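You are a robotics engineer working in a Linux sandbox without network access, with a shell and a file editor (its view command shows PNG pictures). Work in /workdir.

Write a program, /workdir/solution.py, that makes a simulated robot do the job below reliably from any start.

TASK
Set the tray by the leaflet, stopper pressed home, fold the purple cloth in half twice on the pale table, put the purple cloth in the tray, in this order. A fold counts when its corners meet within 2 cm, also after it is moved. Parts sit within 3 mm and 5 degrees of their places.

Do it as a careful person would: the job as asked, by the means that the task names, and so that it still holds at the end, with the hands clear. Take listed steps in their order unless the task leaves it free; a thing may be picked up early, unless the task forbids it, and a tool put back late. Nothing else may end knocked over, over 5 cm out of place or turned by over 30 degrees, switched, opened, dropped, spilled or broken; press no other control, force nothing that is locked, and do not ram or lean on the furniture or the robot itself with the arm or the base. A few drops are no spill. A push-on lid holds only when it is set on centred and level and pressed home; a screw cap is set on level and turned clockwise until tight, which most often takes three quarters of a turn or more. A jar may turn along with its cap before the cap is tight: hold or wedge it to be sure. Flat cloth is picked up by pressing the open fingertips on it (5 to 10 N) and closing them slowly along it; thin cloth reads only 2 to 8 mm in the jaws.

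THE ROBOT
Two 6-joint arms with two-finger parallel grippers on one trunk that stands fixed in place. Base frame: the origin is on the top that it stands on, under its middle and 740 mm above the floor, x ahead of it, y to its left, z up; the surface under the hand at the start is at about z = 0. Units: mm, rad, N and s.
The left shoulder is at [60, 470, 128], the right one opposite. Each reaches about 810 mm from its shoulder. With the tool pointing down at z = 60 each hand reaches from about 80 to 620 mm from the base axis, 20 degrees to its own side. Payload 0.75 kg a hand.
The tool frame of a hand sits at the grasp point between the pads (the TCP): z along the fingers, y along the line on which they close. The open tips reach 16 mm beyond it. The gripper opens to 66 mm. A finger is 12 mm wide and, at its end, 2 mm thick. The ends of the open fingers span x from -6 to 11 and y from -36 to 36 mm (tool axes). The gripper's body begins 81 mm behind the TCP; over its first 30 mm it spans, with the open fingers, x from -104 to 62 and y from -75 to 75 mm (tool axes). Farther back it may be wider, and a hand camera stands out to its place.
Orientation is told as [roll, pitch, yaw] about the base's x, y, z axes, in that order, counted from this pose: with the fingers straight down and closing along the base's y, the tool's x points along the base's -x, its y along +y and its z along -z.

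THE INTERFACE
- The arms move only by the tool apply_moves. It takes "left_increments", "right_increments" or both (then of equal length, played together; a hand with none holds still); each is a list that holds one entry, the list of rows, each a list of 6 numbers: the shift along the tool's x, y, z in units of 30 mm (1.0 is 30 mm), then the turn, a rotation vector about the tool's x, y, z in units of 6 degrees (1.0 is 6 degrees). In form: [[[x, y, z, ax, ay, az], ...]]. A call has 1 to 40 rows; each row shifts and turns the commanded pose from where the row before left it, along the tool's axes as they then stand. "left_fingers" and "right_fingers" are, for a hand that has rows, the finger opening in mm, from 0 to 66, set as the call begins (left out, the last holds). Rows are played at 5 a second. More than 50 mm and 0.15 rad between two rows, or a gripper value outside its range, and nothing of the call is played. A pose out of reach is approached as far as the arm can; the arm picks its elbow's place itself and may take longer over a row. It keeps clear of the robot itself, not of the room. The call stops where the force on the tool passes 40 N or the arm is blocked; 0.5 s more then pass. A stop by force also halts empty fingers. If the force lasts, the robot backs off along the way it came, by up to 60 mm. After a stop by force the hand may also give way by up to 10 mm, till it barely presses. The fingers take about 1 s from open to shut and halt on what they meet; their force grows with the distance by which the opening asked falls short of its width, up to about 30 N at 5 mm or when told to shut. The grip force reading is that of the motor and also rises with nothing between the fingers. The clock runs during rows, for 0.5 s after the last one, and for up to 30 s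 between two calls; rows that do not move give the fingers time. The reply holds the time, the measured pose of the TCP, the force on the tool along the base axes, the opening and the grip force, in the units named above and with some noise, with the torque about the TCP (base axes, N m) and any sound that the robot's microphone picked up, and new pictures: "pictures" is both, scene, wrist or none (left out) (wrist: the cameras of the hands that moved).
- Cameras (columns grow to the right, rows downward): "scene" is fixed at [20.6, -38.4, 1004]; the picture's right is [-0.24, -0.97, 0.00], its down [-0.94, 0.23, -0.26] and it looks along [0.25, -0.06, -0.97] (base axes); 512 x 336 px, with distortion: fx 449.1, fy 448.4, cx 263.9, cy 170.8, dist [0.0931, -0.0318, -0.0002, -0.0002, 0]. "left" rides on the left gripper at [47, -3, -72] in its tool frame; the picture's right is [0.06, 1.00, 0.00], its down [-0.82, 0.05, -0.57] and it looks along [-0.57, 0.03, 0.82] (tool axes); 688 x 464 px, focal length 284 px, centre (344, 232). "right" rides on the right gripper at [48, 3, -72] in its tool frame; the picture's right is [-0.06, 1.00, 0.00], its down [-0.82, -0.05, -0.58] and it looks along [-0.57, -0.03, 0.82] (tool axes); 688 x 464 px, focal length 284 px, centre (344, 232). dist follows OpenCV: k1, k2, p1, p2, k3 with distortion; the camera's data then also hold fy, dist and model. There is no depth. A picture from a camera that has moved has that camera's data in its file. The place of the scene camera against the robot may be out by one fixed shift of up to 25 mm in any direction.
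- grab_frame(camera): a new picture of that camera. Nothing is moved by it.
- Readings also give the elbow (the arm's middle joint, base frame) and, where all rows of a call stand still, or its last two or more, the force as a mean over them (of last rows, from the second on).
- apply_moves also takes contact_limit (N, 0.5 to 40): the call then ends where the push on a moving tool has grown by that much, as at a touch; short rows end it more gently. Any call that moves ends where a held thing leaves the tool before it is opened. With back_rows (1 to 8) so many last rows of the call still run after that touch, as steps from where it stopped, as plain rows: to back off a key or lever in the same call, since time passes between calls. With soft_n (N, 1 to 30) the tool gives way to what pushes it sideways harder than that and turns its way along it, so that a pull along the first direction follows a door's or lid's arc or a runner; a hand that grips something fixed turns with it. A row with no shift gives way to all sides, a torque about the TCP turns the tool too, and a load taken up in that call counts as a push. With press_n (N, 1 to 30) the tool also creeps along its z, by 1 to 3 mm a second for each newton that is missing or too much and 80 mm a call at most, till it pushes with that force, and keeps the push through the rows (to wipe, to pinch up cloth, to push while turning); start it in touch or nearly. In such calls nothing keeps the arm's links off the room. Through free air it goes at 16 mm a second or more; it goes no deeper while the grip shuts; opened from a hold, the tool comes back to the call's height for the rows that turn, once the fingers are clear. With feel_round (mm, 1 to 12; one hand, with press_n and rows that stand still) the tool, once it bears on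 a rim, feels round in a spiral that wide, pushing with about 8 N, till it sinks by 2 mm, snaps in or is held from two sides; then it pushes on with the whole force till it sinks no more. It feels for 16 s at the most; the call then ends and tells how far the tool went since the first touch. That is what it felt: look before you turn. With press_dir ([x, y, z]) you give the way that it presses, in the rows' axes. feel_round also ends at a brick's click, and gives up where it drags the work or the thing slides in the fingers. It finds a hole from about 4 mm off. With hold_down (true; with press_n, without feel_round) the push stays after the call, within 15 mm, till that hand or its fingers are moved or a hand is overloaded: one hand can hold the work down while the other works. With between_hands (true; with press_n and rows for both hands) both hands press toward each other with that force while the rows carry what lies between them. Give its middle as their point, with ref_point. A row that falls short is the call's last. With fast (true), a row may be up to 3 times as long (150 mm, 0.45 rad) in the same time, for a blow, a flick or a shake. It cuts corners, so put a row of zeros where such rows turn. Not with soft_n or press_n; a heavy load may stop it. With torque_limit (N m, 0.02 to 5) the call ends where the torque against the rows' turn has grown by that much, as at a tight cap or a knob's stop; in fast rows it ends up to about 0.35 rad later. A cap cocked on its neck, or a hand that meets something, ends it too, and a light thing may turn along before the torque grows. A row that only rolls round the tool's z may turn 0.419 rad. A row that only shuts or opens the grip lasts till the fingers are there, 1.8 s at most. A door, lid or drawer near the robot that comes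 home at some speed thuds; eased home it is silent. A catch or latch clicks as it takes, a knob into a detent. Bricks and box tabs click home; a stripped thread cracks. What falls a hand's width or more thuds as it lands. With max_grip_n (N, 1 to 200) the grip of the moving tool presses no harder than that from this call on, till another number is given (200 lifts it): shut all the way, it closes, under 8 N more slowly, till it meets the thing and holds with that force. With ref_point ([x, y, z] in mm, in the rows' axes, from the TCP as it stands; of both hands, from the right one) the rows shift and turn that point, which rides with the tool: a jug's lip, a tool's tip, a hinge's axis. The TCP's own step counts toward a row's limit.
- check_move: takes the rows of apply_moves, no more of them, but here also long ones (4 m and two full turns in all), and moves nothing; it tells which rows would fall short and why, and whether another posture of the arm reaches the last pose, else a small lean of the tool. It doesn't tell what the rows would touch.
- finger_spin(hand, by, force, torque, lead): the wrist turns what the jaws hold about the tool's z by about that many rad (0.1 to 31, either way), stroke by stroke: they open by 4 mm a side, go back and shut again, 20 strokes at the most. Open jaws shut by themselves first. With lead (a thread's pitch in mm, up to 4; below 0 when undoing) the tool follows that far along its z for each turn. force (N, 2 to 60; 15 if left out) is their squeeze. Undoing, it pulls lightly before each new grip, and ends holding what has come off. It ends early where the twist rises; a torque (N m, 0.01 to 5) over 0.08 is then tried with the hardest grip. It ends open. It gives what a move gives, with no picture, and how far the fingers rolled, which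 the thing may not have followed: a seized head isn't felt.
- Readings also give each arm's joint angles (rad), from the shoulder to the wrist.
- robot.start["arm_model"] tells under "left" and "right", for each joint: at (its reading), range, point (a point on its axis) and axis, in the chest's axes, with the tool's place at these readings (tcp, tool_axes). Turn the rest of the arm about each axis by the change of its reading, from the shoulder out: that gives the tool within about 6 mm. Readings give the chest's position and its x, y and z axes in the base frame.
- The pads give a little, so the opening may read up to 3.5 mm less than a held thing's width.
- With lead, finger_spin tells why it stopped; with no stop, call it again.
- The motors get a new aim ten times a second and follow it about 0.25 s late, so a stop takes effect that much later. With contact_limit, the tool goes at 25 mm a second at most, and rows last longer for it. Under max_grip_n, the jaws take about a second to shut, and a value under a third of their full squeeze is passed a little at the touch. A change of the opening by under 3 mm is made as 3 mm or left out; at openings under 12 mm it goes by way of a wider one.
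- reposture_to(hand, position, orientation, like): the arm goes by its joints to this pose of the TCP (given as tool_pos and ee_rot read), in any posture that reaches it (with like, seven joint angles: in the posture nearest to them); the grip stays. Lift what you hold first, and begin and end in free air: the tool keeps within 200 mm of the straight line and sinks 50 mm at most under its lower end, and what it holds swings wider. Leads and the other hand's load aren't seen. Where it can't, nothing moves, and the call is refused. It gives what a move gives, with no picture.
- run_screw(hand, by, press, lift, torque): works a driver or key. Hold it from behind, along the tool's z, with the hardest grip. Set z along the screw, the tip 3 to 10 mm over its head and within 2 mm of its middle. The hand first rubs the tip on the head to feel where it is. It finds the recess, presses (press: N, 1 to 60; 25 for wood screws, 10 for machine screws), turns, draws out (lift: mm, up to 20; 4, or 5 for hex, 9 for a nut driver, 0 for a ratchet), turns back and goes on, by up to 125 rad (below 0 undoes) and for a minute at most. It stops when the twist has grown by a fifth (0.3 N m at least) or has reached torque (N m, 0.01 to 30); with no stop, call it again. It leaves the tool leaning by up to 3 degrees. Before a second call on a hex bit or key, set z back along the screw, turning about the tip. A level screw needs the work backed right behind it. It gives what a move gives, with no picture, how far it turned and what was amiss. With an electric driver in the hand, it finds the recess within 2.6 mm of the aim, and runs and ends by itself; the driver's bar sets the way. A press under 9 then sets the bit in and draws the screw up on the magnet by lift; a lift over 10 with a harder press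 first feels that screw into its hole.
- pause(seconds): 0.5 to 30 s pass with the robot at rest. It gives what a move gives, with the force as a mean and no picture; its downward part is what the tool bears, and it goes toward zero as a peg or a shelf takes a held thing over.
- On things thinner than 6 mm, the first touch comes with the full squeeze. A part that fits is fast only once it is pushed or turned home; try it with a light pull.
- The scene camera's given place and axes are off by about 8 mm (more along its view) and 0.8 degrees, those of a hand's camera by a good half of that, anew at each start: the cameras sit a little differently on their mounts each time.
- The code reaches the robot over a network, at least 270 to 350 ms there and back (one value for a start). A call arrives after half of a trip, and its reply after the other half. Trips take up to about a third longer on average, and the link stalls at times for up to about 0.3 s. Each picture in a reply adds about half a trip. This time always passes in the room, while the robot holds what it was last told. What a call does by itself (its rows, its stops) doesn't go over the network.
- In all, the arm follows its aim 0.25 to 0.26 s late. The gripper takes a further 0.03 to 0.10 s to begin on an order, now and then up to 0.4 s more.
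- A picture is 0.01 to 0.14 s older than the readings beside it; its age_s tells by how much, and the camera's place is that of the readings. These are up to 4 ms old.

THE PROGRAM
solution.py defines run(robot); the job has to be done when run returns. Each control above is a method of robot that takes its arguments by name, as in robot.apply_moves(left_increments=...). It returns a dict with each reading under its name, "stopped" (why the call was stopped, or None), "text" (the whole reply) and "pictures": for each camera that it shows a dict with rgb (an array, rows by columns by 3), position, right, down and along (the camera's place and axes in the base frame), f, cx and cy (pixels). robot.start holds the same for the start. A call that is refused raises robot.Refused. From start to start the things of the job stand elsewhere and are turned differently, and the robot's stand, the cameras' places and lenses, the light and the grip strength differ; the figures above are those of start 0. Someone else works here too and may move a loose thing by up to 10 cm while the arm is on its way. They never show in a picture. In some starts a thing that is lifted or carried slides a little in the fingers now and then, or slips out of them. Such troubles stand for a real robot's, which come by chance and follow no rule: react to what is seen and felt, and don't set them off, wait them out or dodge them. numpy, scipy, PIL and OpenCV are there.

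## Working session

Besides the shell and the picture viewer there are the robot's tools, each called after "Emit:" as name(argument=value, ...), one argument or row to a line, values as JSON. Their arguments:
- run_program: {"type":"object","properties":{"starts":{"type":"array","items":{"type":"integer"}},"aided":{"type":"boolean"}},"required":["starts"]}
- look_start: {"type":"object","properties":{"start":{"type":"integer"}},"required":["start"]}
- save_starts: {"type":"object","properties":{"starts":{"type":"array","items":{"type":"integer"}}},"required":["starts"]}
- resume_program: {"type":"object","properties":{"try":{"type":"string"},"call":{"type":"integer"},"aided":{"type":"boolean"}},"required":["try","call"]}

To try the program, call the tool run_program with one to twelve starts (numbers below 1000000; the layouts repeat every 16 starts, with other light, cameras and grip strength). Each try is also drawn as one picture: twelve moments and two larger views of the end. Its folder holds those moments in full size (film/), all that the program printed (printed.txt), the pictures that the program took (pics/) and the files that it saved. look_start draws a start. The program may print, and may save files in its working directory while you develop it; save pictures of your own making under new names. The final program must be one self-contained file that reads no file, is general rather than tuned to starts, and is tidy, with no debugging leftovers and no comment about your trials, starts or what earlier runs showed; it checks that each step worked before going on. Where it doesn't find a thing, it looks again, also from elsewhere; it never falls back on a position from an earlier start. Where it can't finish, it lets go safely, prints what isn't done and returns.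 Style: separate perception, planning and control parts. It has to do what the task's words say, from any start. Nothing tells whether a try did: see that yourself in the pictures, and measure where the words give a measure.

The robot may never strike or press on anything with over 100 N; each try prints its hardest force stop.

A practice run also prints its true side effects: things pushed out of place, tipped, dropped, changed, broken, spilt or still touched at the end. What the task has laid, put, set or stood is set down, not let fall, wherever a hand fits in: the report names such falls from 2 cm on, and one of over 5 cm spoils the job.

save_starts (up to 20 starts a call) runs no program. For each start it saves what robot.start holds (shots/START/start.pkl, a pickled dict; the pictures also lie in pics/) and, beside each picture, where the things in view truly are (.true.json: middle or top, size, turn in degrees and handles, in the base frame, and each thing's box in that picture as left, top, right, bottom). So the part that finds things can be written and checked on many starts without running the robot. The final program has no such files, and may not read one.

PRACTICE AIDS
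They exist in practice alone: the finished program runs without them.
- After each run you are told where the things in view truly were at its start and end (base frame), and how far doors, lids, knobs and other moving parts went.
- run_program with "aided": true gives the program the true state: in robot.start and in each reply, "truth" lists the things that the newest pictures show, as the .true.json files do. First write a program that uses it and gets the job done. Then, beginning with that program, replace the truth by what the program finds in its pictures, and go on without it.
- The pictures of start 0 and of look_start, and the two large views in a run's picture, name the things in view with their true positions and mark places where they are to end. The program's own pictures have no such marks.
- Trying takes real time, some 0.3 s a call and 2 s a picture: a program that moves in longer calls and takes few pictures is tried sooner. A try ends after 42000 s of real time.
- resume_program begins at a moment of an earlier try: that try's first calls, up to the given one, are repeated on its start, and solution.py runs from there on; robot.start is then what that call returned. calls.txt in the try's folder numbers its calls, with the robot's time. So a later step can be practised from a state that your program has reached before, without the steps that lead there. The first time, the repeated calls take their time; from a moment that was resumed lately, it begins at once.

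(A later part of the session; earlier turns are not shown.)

```bash
cd /workdir && cat src/30_cloth_seeing.py
```

```text
# =============================================================================
# Perception: the cloth
# =============================================================================

CLOTH = 290.0       # the cloth's side
FLAP = 48.0         # the strip that is doubled over while the cloth hangs open between the hands
QUADRANTS = np.array([(1, 1), (-1, 1), (-1, -1), (1, -1)])


def grown(mask, radius):
    return ndimage.distance_transform_edt(~mask) <= radius if mask.any() else mask


def largest_patch(mask):
    labels, count = ndimage.label(mask)
    if not count:
        return mask
    return ndimage.binary_fill_holes(labels == np.argmax(np.bincount(labels.ravel())[1:]) + 1)


def cloth_pixels(view, dark_ground=False):
    """Masks of the purple cloth with its white stripes, and of bare wood."""
    red, blue, light = view.tints
    clear = view.clear
    purple = ndimage.binary_opening((blue > 0.24) & (red > -0.12) & (light > 45) & clear,
                                    iterations=2)
    cloth = grown(purple, 12) & (blue > 0.0) & (red > -0.15) & clear
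    if dark_ground and purple.any():
        cloth &= light > np.where(purple, 0.4, 0.6) * np.median(light[purple])
    cloth = ndimage.binary_propagation(purple & cloth, mask=ndimage.binary_opening(cloth))
    return cloth, clear & ~cloth & (dark_ground | (blue < -0.04) & (red > 0.04) & (light > 50))


def shirt_pixels(view):
    red, blue, light = view.tints
    yellow = ndimage.binary_opening((blue < -0.45) & (red < -0.55 * blue) & (light > 30), iterations=3)
    return grown(yellow, 8)


class Heap:
    """The space that a heap of cloth may take up: a mound over the footprint that the views show."""

    STEP = 8.0

    def __init__(self, views, masks, area, height, smoothing):
        xs, ys = np.arange(*area[:2], self.STEP), np.arange(*area[2:], self.STEP)
        spots = lattice(xs, ys)
        base = (vote(views, masks, at_level(spots, 3.0)) > 0.65).reshape(len(xs), len(ys))
        base = largest_patch(~grown(~grown(largest_patch(base), smoothing), smoothing))
        tops = np.minimum(10 + 1.3 * self.STEP * ndimage.distance_transform_edt(base), height) * base
        self.base = spots[base.ravel()]
        self.tree = cKDTree(np.concatenate([at_level(spots[tops.ravel() > z], z)
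                                            for z in np.arange(3.0, height, self.STEP)]))

    def distance(self, points):
        return np.minimum(self.tree.query(points, distance_upper_bound=150)[0], 150) - self.STEP / 2


@dataclass
class Corner:
    """The place where two hems meet at a right angle, or would if the tip were not curled."""
    point: np.ndarray
    bisector: float

    def hem(self, toward):
        """The headings along the hem that runs more toward a direction, and from it into the cloth."""
        side = np.sign(wrap(toward - self.bisector))
        return self.bisector + side * np.pi / 4, self.bisector - side * np.pi / 4


class TopView:
    """The cloth's outline on the table at one pixel per mm, carved from several views."""

    CORNER, SIZE = np.array([0.0, -520.0]), (600, 940)

    def __init__(self, views, level=1.5, dark_ground=False):
        grid = np.stack([*np.meshgrid(*map(np.arange, self.SIZE), indexing="ij")], -1) + self.CORNER
        grid = np.concatenate([grid, np.full(self.SIZE + (1,), level)], -1)
        cloth, bare = np.zeros(self.SIZE, np.float32), np.zeros(self.SIZE, np.float32)
        self.rgb, sharpest = np.zeros(self.SIZE + (3,), np.uint8), np.zeros(self.SIZE)
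        for view in views:
            pixels = view.project(grid).astype(np.float32)
            masks = np.dstack([*cloth_pixels(view, dark_ground), view.clear]).astype(np.float32)
            masks = cv2.remap(masks, pixels, None, cv2.INTER_LINEAR)
            weight = (view.camera.p[2] / np.sum((grid - view.camera.p) ** 2, -1) * 300) ** 2
            cloth += weight * masks[..., 0]
            bare += weight * masks[..., 1]
            better = weight * (masks[..., 2] > 0.99) > sharpest
            self.rgb[better] = cv2.remap(view.rgb, pixels, None, cv2.INTER_LINEAR)[better]
            sharpest[better] = weight[better]
        self.bare = bare > 0.6 * cloth + 1e-3
        self.cloth = largest_patch(ndimage.binary_opening((cloth > 0.01) & ~self.bare))
        self.depth = (ndimage.distance_transform_edt(self.cloth)
                      - ndimage.distance_transform_edt(~self.cloth))
        contours = cv2.findContours(self.cloth.astype(np.uint8), cv2.RETR_EXTERNAL,
                                    cv2.CHAIN_APPROX_NONE)[0]
        if not contours:
            raise Setback("the cloth cannot be seen")
        self.outline = max(contours, key=len)[:, 0, ::-1] + self.CORNER

    def sample(self, image, points):
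        return ndimage.map_coordinates(image, (np.asarray(points, float) - self.CORNER).T, order=1)

    @cached_property
    def spots(self):
        return np.argwhere(self.cloth) + self.CORNER

    def agrees_with(self, earlier):
        """Whether the cloth still lies where an earlier view has shown it."""
        changed = self.bare & (earlier.depth > 7) | self.cloth & (earlier.depth < -9)
        say("changed", changed.sum())  #D
        return changed.sum() < 500

    def tip(self, direction, near=None, radius=45):
        """The outline's farthest point in a direction, if need be of those near a place."""
        points = self.outline
        if near is not None:
            points = points[np.linalg.norm(points - near, axis=1) < radius]
        if not len(points):
            raise Setback("the cloth is not where it should be")
        reach = points @ unit(direction)
        return points[reach > reach.max() - 1.0].mean(0)

    def inward(self, point, radius=40):
        """The heading from a point of the outline into the cloth."""
        spots = self.spots - point
        return heading(spots[np.linalg.norm(spots, axis=1) < radius].mean(0))

    def is_corner(self, tip):
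        """Whether the cloth fills a right angle at a tip, as a corner that is not curled does."""
        radii = np.linalg.norm(self.spots - tip, axis=1)
        angles = [np.sum((a <= radii) & (radii < b)) * 2 / (b * b - a * a) for a, b in ((12, 25), (25, 45))]
        say("angles", np.degrees(angles))  #D
        return all(80 < angle < 112 for angle in np.degrees(angles))

    def weave(self, point, radius):
        """The heading of the stripes round a point, to which all hems run parallel or square."""
        pale = ndimage.gaussian_filter(self.rgb[..., 1] / (self.rgb[..., 2] + 1.0), 1.5)
        spots = self.spots[np.linalg.norm(self.spots - point, axis=1) < radius]
        spots = spots[self.sample(self.depth, spots) > 7]
        dx, dy = (self.sample(slope, spots) for slope in np.gradient(pale))
        return np.angle(-np.sum((dx + 1j * dy) ** 2)) / 2

    def corner(self, tip):
        """The corner at a tip of the outline."""
        inward = self.inward(tip, 60)
        bisector = inward + wrap(self.weave(tip, 80) + np.pi / 4 - inward, np.pi / 2)
        axes = along(bisector + np.array([np.pi / 4, -np.pi / 4]))
        points = self.outline[np.linalg.norm(self.outline - tip, axis=1) < 60]
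        return Corner(np.percentile(points @ axes.T, 10, axis=0) @ axes, bisector)

    def edge(self, start, direction):
        """The last point of the cloth on a line from `start`."""
        line = start + np.arange(0, 260, 0.5)[:, None] * unit(direction)
        inside = np.flatnonzero(self.sample(self.depth, line) > 0.5)
        if not len(inside):
            raise Setback("the cloth is not where it should be")
        return line[inside[-1]]

    def pinch_spot(self, target, yaw, span, margin=5.0):
        """The place nearest to `target` where both open finger tips bear on cloth."""
        offsets = lattice(np.arange(-70, 71), np.arange(-70, 71))
        spots = target + offsets[np.argsort(np.linalg.norm(offsets, axis=1))]
        for aside in (-1, 0, 1):
            foot = aside * (span / 2 + 1) * along(yaw + np.pi / 2)
            spots = spots[self.sample(self.depth, spots + foot) >= margin]
        if not len(spots):
            raise Setback("there is no place to pinch the cloth")
        return spots[0]

    def rectangle(self, size):
        """The rectangle of about a given size that runs along the most of the outline."""
        points = self.outline[::3]

        def score(rows, width):
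            local = np.einsum("nmi,nji->nmj", points - rows[:, None, :2],
                              along(rows[:, 2:3] + np.array([0, np.pi / 2])))
            beyond = (np.abs(local) - rows[:, None, 3:] / 2).max(-1)
            return (np.exp(-(beyond / width) ** 2) - ramp(beyond, width, 4 * width)).mean(1)

        shifts = np.arange(-30, 31, 10)
        rows = lattice(*(c + shifts for c in self.spots.mean(0)), np.radians(np.arange(-45, 45, 5)), size[:1], size[1:])
        best = rows[np.argmax(score(rows, 10))]
        for width in (8, 4):
            best, support = climb(lambda rows: score(rows, width), best, [3, 3, 0.02, 4, 4], 4)
        return Slab((*best[3:], 0), best[:2], best[2], support)

    def flaws(self, sheet):
        """How far the cloth falls short of a rectangle's corners, and misses points along its sides."""
        corners = np.array([sheet.point(*(sign * sheet.size[:2] / 2)) for sign in QUADRANTS])
        sides = np.linspace(corners, np.roll(corners, -1, 0), 21)[3:-3]
        return -self.sample(self.depth, corners), np.abs(self.sample(self.depth, sides.reshape(-1, 2))).reshape(-1, 4).T

    def opened(self):
        """The cloth as a rectangle if it lies more or less open, else None.

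        Also returns whether its outline is clean, but for the far side, where a flap may lie.
        """
        sheet = self.rectangle(np.array([len(self.spots) / CLOTH, CLOTH]))
        corners, (left, near, right, _) = self.flaws(sheet)
        say("opened", sheet.centre, np.array(sheet.size[:2]), np.degrees(sheet.yaw), sheet.support, corners, left[3:].max(), near.max(), right[:-3].max())  #D
        clean = (corners[1:3].max() < 9.5 and max(*left[3:], *near, *right[:-3]) < 7.5
                 and -9 < sheet.size[1] - CLOTH < 12)
        return sheet if sheet.size[0] > 195 and abs(sheet.size[1] - CLOTH) < 18 and sheet.support > 0.4 else None, clean

    def folded(self, folds):
        """The cloth as a rectangle, if it has the clean outline that so many folds give; else None.

        Layers that miss each other make a folded side too long, by half of what they miss.
        """
        halved = np.array([folds > 1, True])
        size = CLOTH / (1 + halved)
        sheet = self.rectangle(size)
        (corners, sides), excess = self.flaws(sheet), sheet.size[:2] - size
        say("sheet", folds, sheet.centre, excess, np.degrees(sheet.yaw), sheet.support, corners, sides.max(1), spread())  #D
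        clean = corners.max() < 9.5 and sides.max() < 7.5
        return sheet if clean and np.all((-9 < excess) & (excess < np.where(halved, 9, 12))) else None

    def corners(self, sheet):
        return np.array([self.tip(sheet.point(*sign) - sheet.centre) for sign in QUADRANTS])
```

```bash
cd /workdir && cat src/60_control.py src/65_crew.py
```

```text
# =============================================================================
# Control: the two arms
# =============================================================================

class Arm:
    """One arm: its calibration, its latest readings and the pose it is commanded to."""

    def __init__(self, name, start):
        self.name = name
        self.chain = Chain(start["arm_model"][name], np.array(start["chest position"]))
        self.offsets = np.zeros(6)
        self.read(start)
        picture = start["pictures"][name]
        axes = Rotation.from_matrix(np.c_[picture["right"], picture["down"], picture["along"]])
        self.nominal_mount = self.pose.inverse() @ Pose(np.array(picture["position"], float),
                                                        axes.as_matrix())
        self.mount = self.nominal_mount
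        self.drag = np.zeros(6)
        self.command = self.command_for(self.q, self.drag)
        self.goal = self.pose
        self.shut = False

    def read(self, reply):
        axes = Rotation.from_euler("xyz", reply[self.name + "_ee_rot"]).as_matrix() @ TOOL_DOWN
        q = self.chain.inverse(Pose(np.array(reply[self.name + "_tool_pos"], float), axes))
        told = np.array(reply[self.name + "_joint angles"])[Chain.JOINTS]
        self.q = q if q is not None and np.abs(q - told).max() < 0.02 else told
        self.opening = reply[self.name + "_opening"]
        self.grip = reply[self.name + "_finger_force"]
        self.force = np.array(reply.get(self.name + "_mean force",
                                        reply[self.name + "_wrist_force"]))

    @property
    def pose(self):
        return self.chain.forward(self.q + self.offsets)

    @property
    def tips(self):
        return self.pose.apply(TIPS)

    def joints_for(self, pose):
        q = self.chain.inverse(pose)
        return None if q is None else q - self.offsets

    def margin(self, pose):
        """How far a pose is from the arm's limits and from swinging the elbow back, in rad."""
        q = self.joints_for(pose)
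        if q is None:
            return -1.0
        elbow = self.chain.links(q)[2][2] - self.chain.shoulder
        outside = elbow[1] * np.sign(self.chain.shoulder[1])
        return min(self.chain.margin(q), (70 - outside) / 300, (elbow[0] + 170) / 300)

    def bearing(self, point):
        """The heading from the shoulder to a point."""
        return heading(np.asarray(point)[:2] - self.chain.shoulder[:2])

    def lag(self, q):
        """How far the joints trail their command: by the arm's weight, and by friction."""
        _, axes, points = self.chain.links(q)
        outward = np.cross(axes[1], UP)
        upper, fore = (points[2] - points[1]) @ outward, (points[4] - points[2]) @ outward
        load = (2.2 * upper + 1.3 * fore) / 1000
        return (np.array([0, -22 * load, -0.02 * fore, 0, 0, 0]) / 1000,
                np.array([2.3, 8.7 + 11 * abs(load), 7.5, 2.5, 3.3, 3.5]) / 1000)

    def command_for(self, q, drag):
        sag, friction = self.lag(q)
        return q + sag + drag * friction

    def commands_for(self, poses):
        """Joint commands along a path, each leading by the friction that it has to overcome."""
        commands, drag, last = [], self.drag.copy(), self.q.copy()
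        for pose in poses:
            q = self.joints_for(pose)
            if q is None or self.chain.margin(q) < 0.0 or self.margin(pose) < -0.05:
                raise Setback(f"the {self.name} hand cannot reach {np.round(pose.p)}")
            moves = np.abs(q - last) > 0.0007
            drag[moves], last[moves] = np.sign(q - last)[moves], q[moves]
            commands.append(self.command_for(q, drag))
        return commands

    def rows_for(self, commands):
        rows, last = [], self.chain.forward(self.command)
        for command in commands:
            pose = self.chain.forward(command)
            step = last.inverse() @ pose
            rows.append([*map(float, step.p / 30), *map(float, turn_vector(step.R) / np.radians(6))])
            last = pose
        return rows

    def rebase(self, before, played):
        """After a free move, works out from the readings where in its dead band each joint is."""
        if played:
            change = played[-1] - played[max(len(played) - 3, 0)] if len(played) > 2 else 0 * before
            moved = self.q - before
            sliding = (np.abs(moved) > 0.0015) & (change * moved >= 0)
            sag, friction = self.lag(self.q)
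            lag = (played[-1] - self.q - sag) / friction
            self.drag = np.where(sliding, np.sign(moved), np.clip(lag, -1, 1))
        else:
            self.drag = np.zeros(6)
        self.command = self.command_for(self.q, self.drag)

    def view(self, picture):
        centre = np.array([picture["cx"], picture["cy"]]) - 0.5
        return View(self.name, picture["rgb"], picture["f"], centre, self.pose @ self.mount,
                    self.pose, self.q, self.opening)

    def corrected(self, view):
        """An earlier view with its poses by the present calibration."""
        tool = self.chain.forward(view.q + self.offsets)
        return replace(view, tool=tool, camera=tool @ self.mount)


class Rig:
    """Moves the arms along paths of true tool poses and takes their pictures."""

    MAX_ROWS = 40

    def __init__(self, robot):
        self.robot = robot
        self.arms = {hand: Arm(hand, robot.start) for hand in HANDS}
        self.reply = robot.start
        self.sounds = []

    def _sample(self, paths, step):
        """Cuts the hands' paths into rows that are played together."""
        poses = {hand: [] for hand in paths}
        last = {hand: self.arms[hand].pose for hand in paths}
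        for k in range(max(map(len, paths.values()))):
            goals = {hand: path[min(k, len(path) - 1)] for hand, path in paths.items()}
            count = int(np.ceil(max(
                max(dist(last[hand].p, goal.p) / step,
                    between(self.arms[hand], last[hand], goal, 1)[1] / 0.125, 0.1)
                for hand, goal in goals.items())))
            for hand, goal in goals.items():
                poses[hand] += [between(self.arms[hand], last[hand], goal, (i + 1) / count)[0]
                                for i in range(count)]
            last = goals
        return poses

    def _keep_apart(self, poses):
        """Refuses rows that would bring the hands together."""
        count = len(next(iter(poses.values())))
        tracks = [[arm.pose] + poses.get(hand, [arm.pose] * count) for hand, arm in self.arms.items()]
        gaps = [cdist(left.apply(HAND_BODY), right.apply(HAND_BODY)).min() for left, right in zip(*tracks)]
        if min(gaps) < min(12, gaps[0] - 4):
            raise Setback("the hands would meet")

    def _within_row_limits(self, commands):
        """Splits the rows that the allowance for friction has made too long."""
        result = {hand: [self.arms[hand].command] for hand in commands}
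        for row in zip(*commands.values()):
            parts = 1
            for hand, command in zip(commands, row):
                chain = self.arms[hand].chain
                step = chain.forward(result[hand][-1]).inverse() @ chain.forward(command)
                size = max(np.linalg.norm(step.p) / 48, np.linalg.norm(turn_vector(step.R)) / 0.145)
                parts = max(parts, int(np.ceil(size)))
            for hand, command in zip(commands, row):
                result[hand] += list(np.linspace(result[hand][-1], command, parts + 1)[1:])
        return {hand: list_[1:] for hand, list_ in result.items()}

    def _send(self, rows, fingers=None, **options):
        for hand in rows:
            options[hand + "_increments"] = [rows[hand]]
            if fingers and hand in fingers:
                options[hand + "_fingers"] = float(fingers[hand])
                self.arms[hand].shut = fingers[hand] == 0
        self.reply = self.robot.apply_moves(**options)
        for arm in self.arms.values():
            arm.read(self.reply)
        self.sounds += [line for line in self.reply["text"].splitlines() if "heard" in line]
        return self.reply["stopped"] or ("out of reach" if "out of reach" in self.reply["text"]
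                                         else None)

    def move(self, paths, step=35.0, rest=1, touching=False, fingers=None, **options):
        """Plays a path (a pose or a list of poses) per hand.

        A move that is meant to touch returns why it stopped, if it did; any other must not stop.
        """
        paths = {hand: path if isinstance(path, list) else [path] for hand, path in paths.items()}
        poses = self._sample(paths, step)
        self._keep_apart(poses)
        commands = {hand: self.arms[hand].commands_for(poses[hand]) for hand in poses}
        commands = {hand: list_ + list_[-1:] * rest
                    for hand, list_ in self._within_row_limits(commands).items()}
        for first in range(0, len(next(iter(commands.values()))), self.MAX_ROWS):
            part = {hand: list_[first:first + self.MAX_ROWS] for hand, list_ in commands.items()}
            before = {hand: self.arms[hand].q for hand in part}
            stop = self._send({hand: self.arms[hand].rows_for(part[hand]) for hand in part},
                              fingers, **options)
            for hand in part:
                arm = self.arms[hand]
                arm.goal, arm.command = paths[hand][-1], part[hand][-1]
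                if stop or not touching:
                    arm.rebase(before[hand], None if stop else part[hand][:len(part[hand]) - rest])
            if stop and not touching:
                raise Setback(f"a move was cut short: {stop}")
            if stop:
                return stop
        return None

    def settle(self, goals, tolerance=0.8, tries=4):
        """Nudges the hands until they are where they should be."""
        for _ in range(tries):
            off = {hand: goal for hand, goal in goals.items()
                   if dist(self.arms[hand].pose.p, goal.p) > tolerance}
            if not off:
                return
            self.move(off)

    def fingers(self, openings, rows=3, **options):
        return self._send({hand: [[0.0] * 6] * rows for hand in openings}, openings, **options)

    def press(self, hand, force, rows=15):
        """Pushes along the fingers with a force, for a few seconds."""
        self._send({hand: [[0.0] * 6] * rows}, press_n=force)
        self.arms[hand].rebase(None, None)

    def picture(self, hand):
        """The view that came with the last reply."""
        return self.arms[hand].view(self.reply["pictures"][hand])

    def look(self, hand):
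        return self.arms[hand].view(self.robot.grab_frame(camera=hand)["pictures"][hand])


# =============================================================================
# Control: looking round and travelling
# =============================================================================

# Survey poses of the left hand: x, y, z, yaw, lean and its heading. The right hand mirrors them.
SURVEY = [(340, 170, 190, -0.3, 0.45, -0.4), (240, 150, 250, -0.7, 0.25, -0.7),
          (170, 190, 240, 0.1, 0.0, 0.0), (300, 265, 240, -0.3, 0.3, -0.2),
          (290, 350, 230, -1.5, 0.0, 0.0), (400, 330, 190, -1.0, 0.3, -1.4),
          (340, 290, 240, 0.5, 0.15, -2.2), (330, 370, 220, 1.4, 0.0, 0.0),
          (320, 170, 160, 0.4, 0.45, -0.1)]
SECOND_SURVEY = [(330, 160, 175, -0.9, 0.4, -0.2), (280, 180, 200, 0.5, 0.35, -0.2),
                 (210, 150, 220, -1.3, 0.15, -1.0), (290, 230, 220, -0.9, 0.3, -0.6),
                 (380, 340, 200, -0.2, 0.1, -0.8), (360, 240, 180, -0.6, 0.4, -0.5)]


class Crew:
    """Both arms together with what they know of the room."""

    def __init__(self, robot):
        self.rig = Rig(robot)
        self.arms = self.rig.arms
        self.room = None

    def look_round(self, poses):
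        views = []
        for x, y, z, yaw, lean, toward in poses:
            self.rig.move({hand: Pose(np.array([x, side * y - 30.0, z]),
                                      hand_axes(side * yaw, lean, side * toward))
                           for hand, side in SIDE.items()},
                          fingers=dict.fromkeys(HANDS, FULL_OPEN), pictures="wrist")
            views += [self.rig.picture(hand) for hand in HANDS]
            [keep(v, "survey") for v in views[-2:]]  #D
        return views

    def calibrate(self):
        """Finds the true poses of hands and cameras, and the leaflet. Returns the views taken."""
        views = []
        for poses in (SURVEY, SECOND_SURVEY):
            views += self.look_round(poses)
            fit = Calibration(views, {hand: arm.chain for hand, arm in self.arms.items()},
                              {hand: arm.nominal_mount for hand, arm in self.arms.items()})
            good = fit.solve()
            leaflet = None if fit.points is None else Leaflet.through(fit.points)
            say("cal", good, leaflet, len(fit.points), fit.doubt[:, 3:5].max(0) * 1000)  #D
            if good and leaflet:
                break
        if not leaflet:
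            raise Unfinished("the leaflet cannot be seen")
        for hand, arm in self.arms.items():
            arm.offsets, arm.mount = fit.result(hand)
        save_cal(self.rig, "cal.pkl")  #D
        self.room = Room(leaflet)
        return [self.arms[view.hand].corrected(view) for view in views]

    def map_room(self, views):
        """Notes the tray, the board and the two heaps of cloth."""
        room = self.room
        room.tray, rings = find_tray(views)
        room.parts.update(rings)
        room.board = find_board(views)
        room.shirt = Heap(views, [shirt_pixels(view) for view in views], (40, 640, 180, 760), 125, 9)
        self.map_cloth(views)

    def map_cloth(self, views):
        self.room.cloth = Heap(views, [cloth_pixels(view)[0] for view in views], TABLE_AREA, 80, 2)

    def survey(self, thorough=False):
        """Looks at the whole table again."""
        self.park(*HANDS)
        views = self.look_round(SURVEY + SECOND_SURVEY * thorough)
        self.map_room(views)
        return views

    def travel(self, hand, goal, held=None, opening=None, but=(), **options):
        """Takes a hand to a pose by a clear route."""
        arm = self.arms[hand]
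        points = hand_points(max(arm.opening, opening or 0))
        if held:
            points, but = np.concatenate([points, held.surface()]), [held.shape, *but]
        self.rig.move({hand: route(self.room, arm, goal, points, but)}, step=35 if held else 45,
                      fingers=None if opening is None else {hand: opening}, **options)

    def park(self, *hands):
        """Takes hands out of the way, each to its own side."""
        for hand in hands:
            goal = Pose(np.array([310.0, SIDE[hand] * 430, 215]), hand_axes(-0.3 * SIDE[hand]))
            if dist(self.arms[hand].pose.p, goal.p) > 20:
                self.travel(hand, goal)

    def look(self, hand, pose, **options):
        self.travel(hand, pose, pictures="wrist", rest=2, **options)
        keep(self.rig.picture(hand), "look")  #D
        return self.rig.picture(hand)

    def inspect(self, hand, pose, **options):
        """Pictures of the spot at a pose's finger tips: from both sides, then from behind it."""
        arm, points = self.arms[hand], hand_points(FULL_OPEN)
        stands = [Pose(pose.apply((-20, aside, -75)), pose.R) for aside in (45, -45)]
        stands = [stand for stand in stands if arm.margin(stand) > 0.05
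                  and self.room.clearance(stand.apply(points)).min() > 8]
        return [self.look(hand, stand, **options) for stand in stands + [backed_off(pose, 60)]]

    def press_down(self, hand, pose, lag, deepest=9.0):
        """Lowers a hand to a pose and on until it trails by `lag`. Returns its height over the pose."""
        arm, depth = self.arms[hand], lag + 0.5
        while True:
            stop = self.rig.move({hand: pose.shifted(-depth * UP)}, step=4, touching=True)
            height = arm.pose.p[2] - pose.p[2]
            if stop or height + depth > lag or depth >= deepest:
                return height
            depth = min(lag + 1.5 - height, deepest)

    def put_everything_down(self):
        """Lowers whatever the hands hold until it bears, lets go and draws back."""
        holding = [hand for hand, arm in self.arms.items() if arm.shut and arm.opening > 0.6]
        for hand in holding:
            arm = self.arms[hand]
            while arm.tips[2] > 6:
                goal = raised(arm, arm.pose.shifted(-min(arm.tips[2] - 3, 12) * UP), 0)
                if arm.margin(goal) < 0.02 or self.rig.move({hand: goal}, step=6, touching=True):
                    break
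                if arm.pose.p[2] - goal.p[2] > 4:
                    break
            self.rig.fingers({hand: min(arm.opening + 25, FULL_OPEN)})
        for hand, arm in self.arms.items():
            if arm.tips[2] < 100:
                self.rig.move({hand: raised(arm, backed_off(arm.pose, 25), 110)}, step=15)
```

```bash
cd /workdir && cat src/70_tray_work.py; cat dev/ed.py dev/l.sh dev/wrap.py; cat dev/sumr.py dev/tb.py; nproc; free -g
```

```text
# =============================================================================
# Control: setting the tray
# =============================================================================

SURE = 0.42         # support from which a fit is believed


class TrayWork:
    """Puts flask, stopper and bowl in their places, as the leaflet shows them."""

    def __init__(self, crew, views):
        self.crew, self.rig, self.arms, self.room = crew, crew.rig, crew.arms, crew.room
        self.placed = set()         # the parts that a close look has shown in their seats
        self.misses = []            # the places where a close look did not show the part
        self.handled = {}           # where a hand has last had each part
        self.stopper_tight = False
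        self.cloth_moves = 0
        self.note_parts(views)

    # ---- finding -------------------------------------------------------------

    def note_part(self, views, shape):
        """Records where the views show a part; if they do not show it, it is forgotten."""
        ghosts = [place for place in self.misses if self.missed(place) > 1]
        part = find_part(views, shape, self.room, ghosts, self.handled.get(shape))
        if SEATS[shape] in RINGS or SEATS[shape] in self.placed:
            at_home = refit_upright(nearest_views(views, self.home(shape).centre), self.home(shape), 6)
            if at_home.support > max(SURE, part.support - 0.12 if part else 0):
                part = at_home
        self.room.parts.pop(shape, None)
        if part and part.support > 0.2:
            self.room.parts[shape] = part
        say("found", show(part))  #D

    def note_parts(self, views):
        for shape in SEATS:
            if shape in self.placed:
                self.room.parts[shape] = self.home(shape)
            else:
                self.note_part(views, shape)

    def look_again(self):
        """Surveys the table, and from more places if that does not show every part well."""
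        for thorough in (False, True):
            self.note_parts(self.crew.survey(thorough))
            if all(shape in self.placed or shape in self.room.parts and self.room.parts[shape].support > 0.5
                   for shape in SEATS):
                return

    def missed(self, place):
        return sum(dist(place, miss) < 25 for miss in self.misses)

    def home(self, shape):
        seat = self.room.parts[SEATS[shape]]
        foot = seat.top - 10 * UP if shape is STOPPER else seat.foot
        return Part(shape, foot + shape.height / 2 * UP)

    def is_seated(self, part):
        """Whether a part is seen upright in its seat."""
        if part.support < SURE or SEATS[part.shape] not in self.room.parts:
            return False
        off = part.centre - self.home(part.shape).centre
        aside, above, tilt = (5.0, 9.0, 0.25) if part.shape is STOPPER else (8.0, 6.0, 0.08)
        return np.hypot(*off[:2]) < aside and off[2] < above and part.tilt < tilt

    def note_close(self, part):
        """Records a part as a close look shows it."""
        self.room.parts[part.shape] = part
        self.placed.discard(part.shape)
        if self.is_seated(part):
            self.placed.add(part.shape)

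    # ---- taking and putting --------------------------------------------------

    def holds(self, hand, grasp):
        return abs(self.arms[hand].opening + 1.5 - grasp.width) < 4.5

    def keep_holding(self, hand, grasp):
        if not self.holds(hand, grasp):
            raise Setback("a part has slipped out of the fingers")

    def take(self, hand, part, grasp):
        """Grips and lifts a part. Returns it in tool axes, or None after noting where it is now."""
        arm, shape = self.arms[hand], part.shape
        self.crew.park(OTHER[hand])
        views = self.crew.inspect(hand, grasp.pose, opening=FULL_OPEN)
        seen = refit(views, part)
        if seen.support < 0.62:
            other = fit_any_way(views, shape, part.centre[:2], self.room.level(part.centre[:2]))
            seen = other if other.support > seen.support + 0.04 else seen
        say("seen", hand, show(seen), "last", refit(views[-1:], seen, 2).support)  #D
        if min(seen.support, refit(views[-1:], seen, 2).support) < SURE:
            self.misses.append(part.centre)
            self.look_again()
            return None
        self.note_close(seen)
        if angle_between(seen.axis, part.axis) > 0.2 or shape in self.placed:
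            return None
        pose = holding_pose(part.moved(grasp.pose.inverse()), seen, grasp.pose.R)
        near = backed_off(pose, min(shape.height / 2 + 18, 45))
        self.rig.move({hand: near}, fingers={hand: grasp.opening}, rest=2)
        self.rig.settle({hand: near}, 1.0, 3)
        self.rig.move({hand: pose}, step=8)
        self.rig.settle({hand: pose}, 0.9, 2)
        if dist(arm.pose.p, pose.p) < 4:
            held = seen.moved(arm.pose.inverse())
            self.rig.fingers({hand: min(grasp.width + 4, grasp.opening)}, rows=1)
            self.rig.fingers({hand: 0})
            say("gripped", arm.pose.p - pose.p, arm.opening, arm.grip)  #D
            if self.holds(hand, grasp):
                self.rig.move({hand: arm.pose.shifted(25 * UP)}, step=10, pictures="wrist")
            if self.holds(hand, grasp):
                return self.see_held(hand, Part(shape, held.centre * (1, 0, 1),
                                                unit(held.axis * (1, 0, 1))))
        say("take failed", arm.pose.p - pose.p, arm.opening)  #D
        self.let_go(hand, grasp)
        self.check(hand, shape)
        return None

    def see_held(self, hand, held):
        """How a part sits in the fingers by now, from the picture of the last move."""
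        seen = held_part(self.rig.picture(hand), held)
        keep(self.rig.picture(hand), "held"); say("held", seen.centre - held.centre, np.degrees(seen.axis - held.axis), seen.support)  #D
        return seen if seen.support > 0.3 else held

    def let_go(self, hand, grasp):
        arm = self.arms[hand]
        self.rig.fingers({hand: min(arm.opening + 8, grasp.opening)}, rows=2)
        self.rig.fingers({hand: grasp.opening}, rows=1)
        self.rig.move({hand: backed_off(arm.pose, 55)}, step=15)

    def lower(self, hand, held, grasp, target, exactly):
        """Sets a held part down from just above a target until it bears.

        Returns the part in tool axes and how far above the target it has stopped.
        """
        arm = self.arms[hand]
        for _ in range(3):
            self.keep_holding(hand, grasp)
            self.rig.move({hand: holding_pose(held, target, arm.pose.R).shifted(15 * UP)},
                          step=15, pictures="wrist")
            self.keep_holding(hand, grasp)
            before, held = held, self.see_held(hand, held)
            if dist(before.foot, held.foot) < 3:
                break
        pose = holding_pose(held, target, arm.pose.R)
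        for height, tolerance in ((13, 0.6), (6, 1.5))[not exactly:]:
            self.rig.move({hand: pose.shifted(height * UP)}, step=4)
            self.rig.settle({hand: pose.shifted(height * UP)}, tolerance)
        height = self.crew.press_down(hand, pose, 1.8)
        say("lowered", arm.pose.p - pose.p, arm.force, arm.opening)  #D
        return held, height

    def put_home(self, hand, held, grasp):
        """Tries to set a held part into its seat. Returns the part in tool axes, and the outcome."""
        arm, shape, kind = self.arms[hand], held.shape, SEATS[held.shape]
        for _ in range(3):
            pose = placement(self.room, arm, held, self.home(shape), grasp.opening)[0]
            if pose is None or angle_between(pose.R[:, 2], -UP) > 0.7:
                break
            seat = refit_upright(self.crew.inspect(hand, pose, held=held), self.room.parts[kind], 14)
            say("seat", show(seat), seat.centre - self.room.parts[kind].centre)  #D
            self.keep_holding(hand, grasp)
            if seat.support < 0.56:
                self.placed.discard(kind)
                break
            self.room.parts[kind] = seat
            held, height = self.lower(hand, held, grasp, self.home(shape), True)
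            if height < (7 if shape is STOPPER else 4) or self.snapped():
                return held, True
            self.rig.move({hand: arm.pose.shifted(15 * UP)}, step=8)
        return held, False

    def put_down(self, hand, held, grasp, targets):
        """Sets a held part on the table at the first target that the arm can reach."""
        arm = self.arms[hand]
        for target in targets:
            pose = placement(self.room, arm, held, target, grasp.opening)[0]
            if pose:
                self.crew.travel(hand, pose.shifted(25 * UP), held)
                return self.lower(hand, held, grasp, target, False)[0]
        raise Setback(f"there is no room to put the {held.shape.name} down")

    def check(self, hand, shape):
        """Looks at a part from where the hand has drawn back to, and from one side."""
        arm = self.arms[hand]
        self.rig.fingers({hand: FULL_OPEN}, rows=2, pictures="wrist")
        views = [self.rig.picture(hand)]
        keep(views[0], "check")  #D
        stands = [Pose(arm.pose.apply((-20, aside, -15)), arm.pose.R) for aside in (50, -50)]
        views += [self.crew.look(hand, stand) for stand in stands if arm.margin(stand) > 0.05][:2]
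        seen = refit(views, self.room.parts[shape])
        say("check", show(seen), seen.centre - self.home(shape).centre)  #D
        self.note_close(seen)
        if seen.support < SURE:
            self.look_again()

    def snapped(self):
        """Whether the stopper has been heard to snap in since it was last taken."""
        self.stopper_tight |= any("snap" in sound for sound in self.rig.sounds)
        return self.stopper_tight

    # ---- the steps -----------------------------------------------------------

    def move_part(self, part, move):
        hand, grasp, shape = move.hand, move.grasp, part.shape
        homeward = dist(move.target.centre, self.home(shape).centre) < 1
        held = self.take(hand, part, grasp)
        if not held:
            return
        if shape is STOPPER:
            self.rig.sounds, self.stopper_tight = [], False
        held, seated = self.put_home(hand, held, grasp) if homeward else (held, False)
        if not seated:
            spots = relay_spots(self.room, self.arms, shape)
            held = self.put_down(hand, held, grasp, [move.target] * (not homeward)
                                 + [Part.resting(shape, spot, 0) for spot in spots])
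        self.room.parts[shape] = held.moved(self.arms[hand].pose)
        self.let_go(hand, grasp)
        if homeward and not seated:
            self.look_again()
        else:
            self.check(hand, shape)

    def press_stopper(self):
        """Presses the stopper with the shut finger tips, and feels whether it is home."""
        arm, top = self.arms["right"], self.room.parts[STOPPER].top
        pose = tips_at(top, hand_axes(arm.bearing(top)))
        self.crew.travel("right", pose.shifted(25 * UP), opening=8)
        self.rig.settle({"right": pose.shifted(8 * UP)})
        self.crew.press_down("right", pose, 1.5)
        self.rig.press("right", 26)
        proud = arm.tips[2] - self.home(STOPPER).top[2]
        self.stopper_tight = self.snapped() or proud < 3.2
        say("pressed", arm.pose.p - pose.p, arm.force, proud, self.stopper_tight)  #D
        self.rig.move({"right": pose.shifted(55 * UP)}, step=10)
        self.check("right", STOPPER)

    def next_part(self):
        """The first part in the leaflet's order that is not yet in its place, or None."""
        return next((shape for shape in SEATS if shape not in self.placed
                     or shape is STOPPER and not self.snapped()), None)

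    def under_cloth(self, part, move):
        """Whether the cloth hides a part, lies on it or is in the way of the fingers."""
        if not part:
            return True
        rim = part.centre[:2] + (part.shape.radius + 10) * along(np.linspace(0, 2 * np.pi, 16))
        around = np.mean(self.room.cloth.distance(at_level(rim, 3)) < 2)
        return around > 0.4 or around > 0 and (not move or move.grasp.in_cloth or move.merit < -2
                                               or part.support < 0.55 or self.missed(part.centre))

    def advance(self, shape, move_cloth):
        """Does the next thing that a part needs."""
        if shape in self.placed:
            return self.press_stopper()
        part = self.room.parts.get(shape)
        move = part and plan_move(self.room, self.arms, part, self.home(shape))
        say("plan", shape.name, move and (move.hand, move.merit, move.grasp.width, move.grasp.in_cloth, move.grasp.pose.yaw, move.grasp.pose.R[:, 2], move.target.centre, move.target.tilt))  #D
        if self.under_cloth(part, move) and self.cloth_moves < 4:
            self.cloth_moves, self.misses = self.cloth_moves + 1, []
            move_cloth(part)
            self.look_again()
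        elif move:
            try:
                self.move_part(part, move)
            finally:
                self.handled[shape] = self.arms[move.hand].tips[:2]
        else:
            self.misses += [part.centre] if part else []
            raise Setback(f"the {shape.name} cannot be " + ("taken" if part else "found"))

    def set_tray(self, move_cloth):
        """Works through the leaflet. `move_cloth` takes the cloth off a part."""
        if any(shape not in self.room.parts or self.room.parts[shape].support < 0.3 for shape in SEATS):
            self.look_again()
        for _ in range(30):
            shape = self.next_part()
            if shape is None:
                return
            try:
                self.advance(shape, move_cloth)
            except Setback:
                say("SETBACK", sys.exc_info()[1])  #D
                self.crew.put_everything_down()
                self.look_again()
        raise Unfinished(f"the {shape.name} is not in its place")

    def confirm(self):
        """Whether a close look shows all three parts in their seats. Others are struck off."""
        middle = (self.room.parts[SMALL_RING].centre + self.room.parts[LARGE_RING].centre)[:2] / 2
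        yaw, arm = self.room.tray.yaw, self.arms["right"]
        stands = [leaning(self.room, arm, at(middle - 75 * along(yaw + swerve), 150), hand_axes(yaw + swerve))
                  for swerve in (0.6, 0.0, -0.6)]
        views = [self.crew.look("right", stand, opening=FULL_OPEN) for stand in stands]
        for shape in SEATS:
            seen = refit_upright(views, self.home(shape), 8)
            say("confirm", show(seen), seen.centre - self.home(shape).centre)  #D
            if seen.support < SURE:
                self.placed.discard(shape)
        return self.next_part() is None


def sub(path, a, b):
    s=open(path).read(); assert s.count(a)==1,(path,a,s.count(a)); open(path,'w').write(s.replace(a,b))
def cut(path, a, b, new):
    s=open(path).read(); i=s.index(a); j=s.index(b,i); open(path,'w').write(s[:i]+new+s[j:])
SEE,PLAN,WORK,CTRL,CREW,TRAY=['/workdir/src/'+f+'.py' for f in '30_cloth_seeing 45_cloth_planning 75_cloth_work 60_control 65_crew 70_tray_work'.split()]
#!/bin/sh
grep -hE "${2:-VARIANT|tent|two|regrip|holding|hung|sheet 2|scooped|over T|laid T|SETB|stop}" /workdir/runs/$1*/log.txt | sed 's/ open [0-9.]*//; s/^[0-9]* //' | cut -c1-${3:-135}
_run = run
def run(robot):
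    import traceback
    try: _run(robot)
    except Exception as e:
        open("trace.txt", "w").write(traceback.format_exc()); print("EXC", repr(e), [f.name + ":" + str(f.lineno) for f in traceback.extract_tb(e.__traceback__)][2:])
import sys,glob,re
# usage: sumr.py run [pattern] [full]  -> compact log of cloth steps
run=sys.argv[1]; pat=sys.argv[2] if len(sys.argv)>2 else r'TRAY SET|SPREAD|SETBACK|sheet|scooped|END|stop\]'
for d in sorted(glob.glob(f'/workdir/runs/{run}*'),key=lambda d:int(d.split('start')[-1])):
    print('==',d.split('/')[-1],open(d+'/printed.txt').read().strip()[:200].replace('Not done: folding the cloth and putting it in the tray','ND'))
    for l in open(d+'/log.txt'):
        if re.search(pat,l): print(' ',(l if len(sys.argv)>3 else re.sub(r' cloth \(.*','',l)).strip()[:190])
import sys,glob,cv2,numpy as np,re
# usage: tb.py run starts cols scale regex : T pictures cropped round the cloth
run,starts,cols,sc,pat=sys.argv[1],sys.argv[2].split(','),int(sys.argv[3]),float(sys.argv[4]),sys.argv[5]; H=int(sys.argv[6]) if len(sys.argv)>6 else 170
ims=[]
for s in starts:
    for f in sorted(glob.glob(f'runs/{run}_start{s}/d*.png'),key=lambda f:int(f.split('/')[-1][1:].split('_')[0])):
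        if not re.search(pat,f.split('/')[-1]): continue
        im=cv2.imread(f); m=np.argwhere((im[20:,30:]==(0,255,255)).all(-1))+(20,30); c=((m.max(0)+m.min(0))//2) if len(m) else (260,375)
        im=np.pad(im,((H,H),(H,H),(0,0)))[c[0]:c[0]+2*H,c[1]:c[1]+2*H]
        im=cv2.resize(im,None,fx=sc,fy=sc,interpolation=cv2.INTER_AREA); cv2.putText(im,f"{s} {f.split('/')[-1][1:-4]}",(2,im.shape[0]-4),0,.4,(0,255,0),1); ims.append(im)
ims+=[0*ims[0]]*(-len(ims)%cols)
cv2.imwrite('v/a.png',np.vstack([np.hstack(ims[i:i+cols]) for i in range(0,len(ims),cols)]))
2
               total        used        free      shared  buff/cache   available
Mem:               3           0           3           0           0           3
Swap:              0           0           0
```

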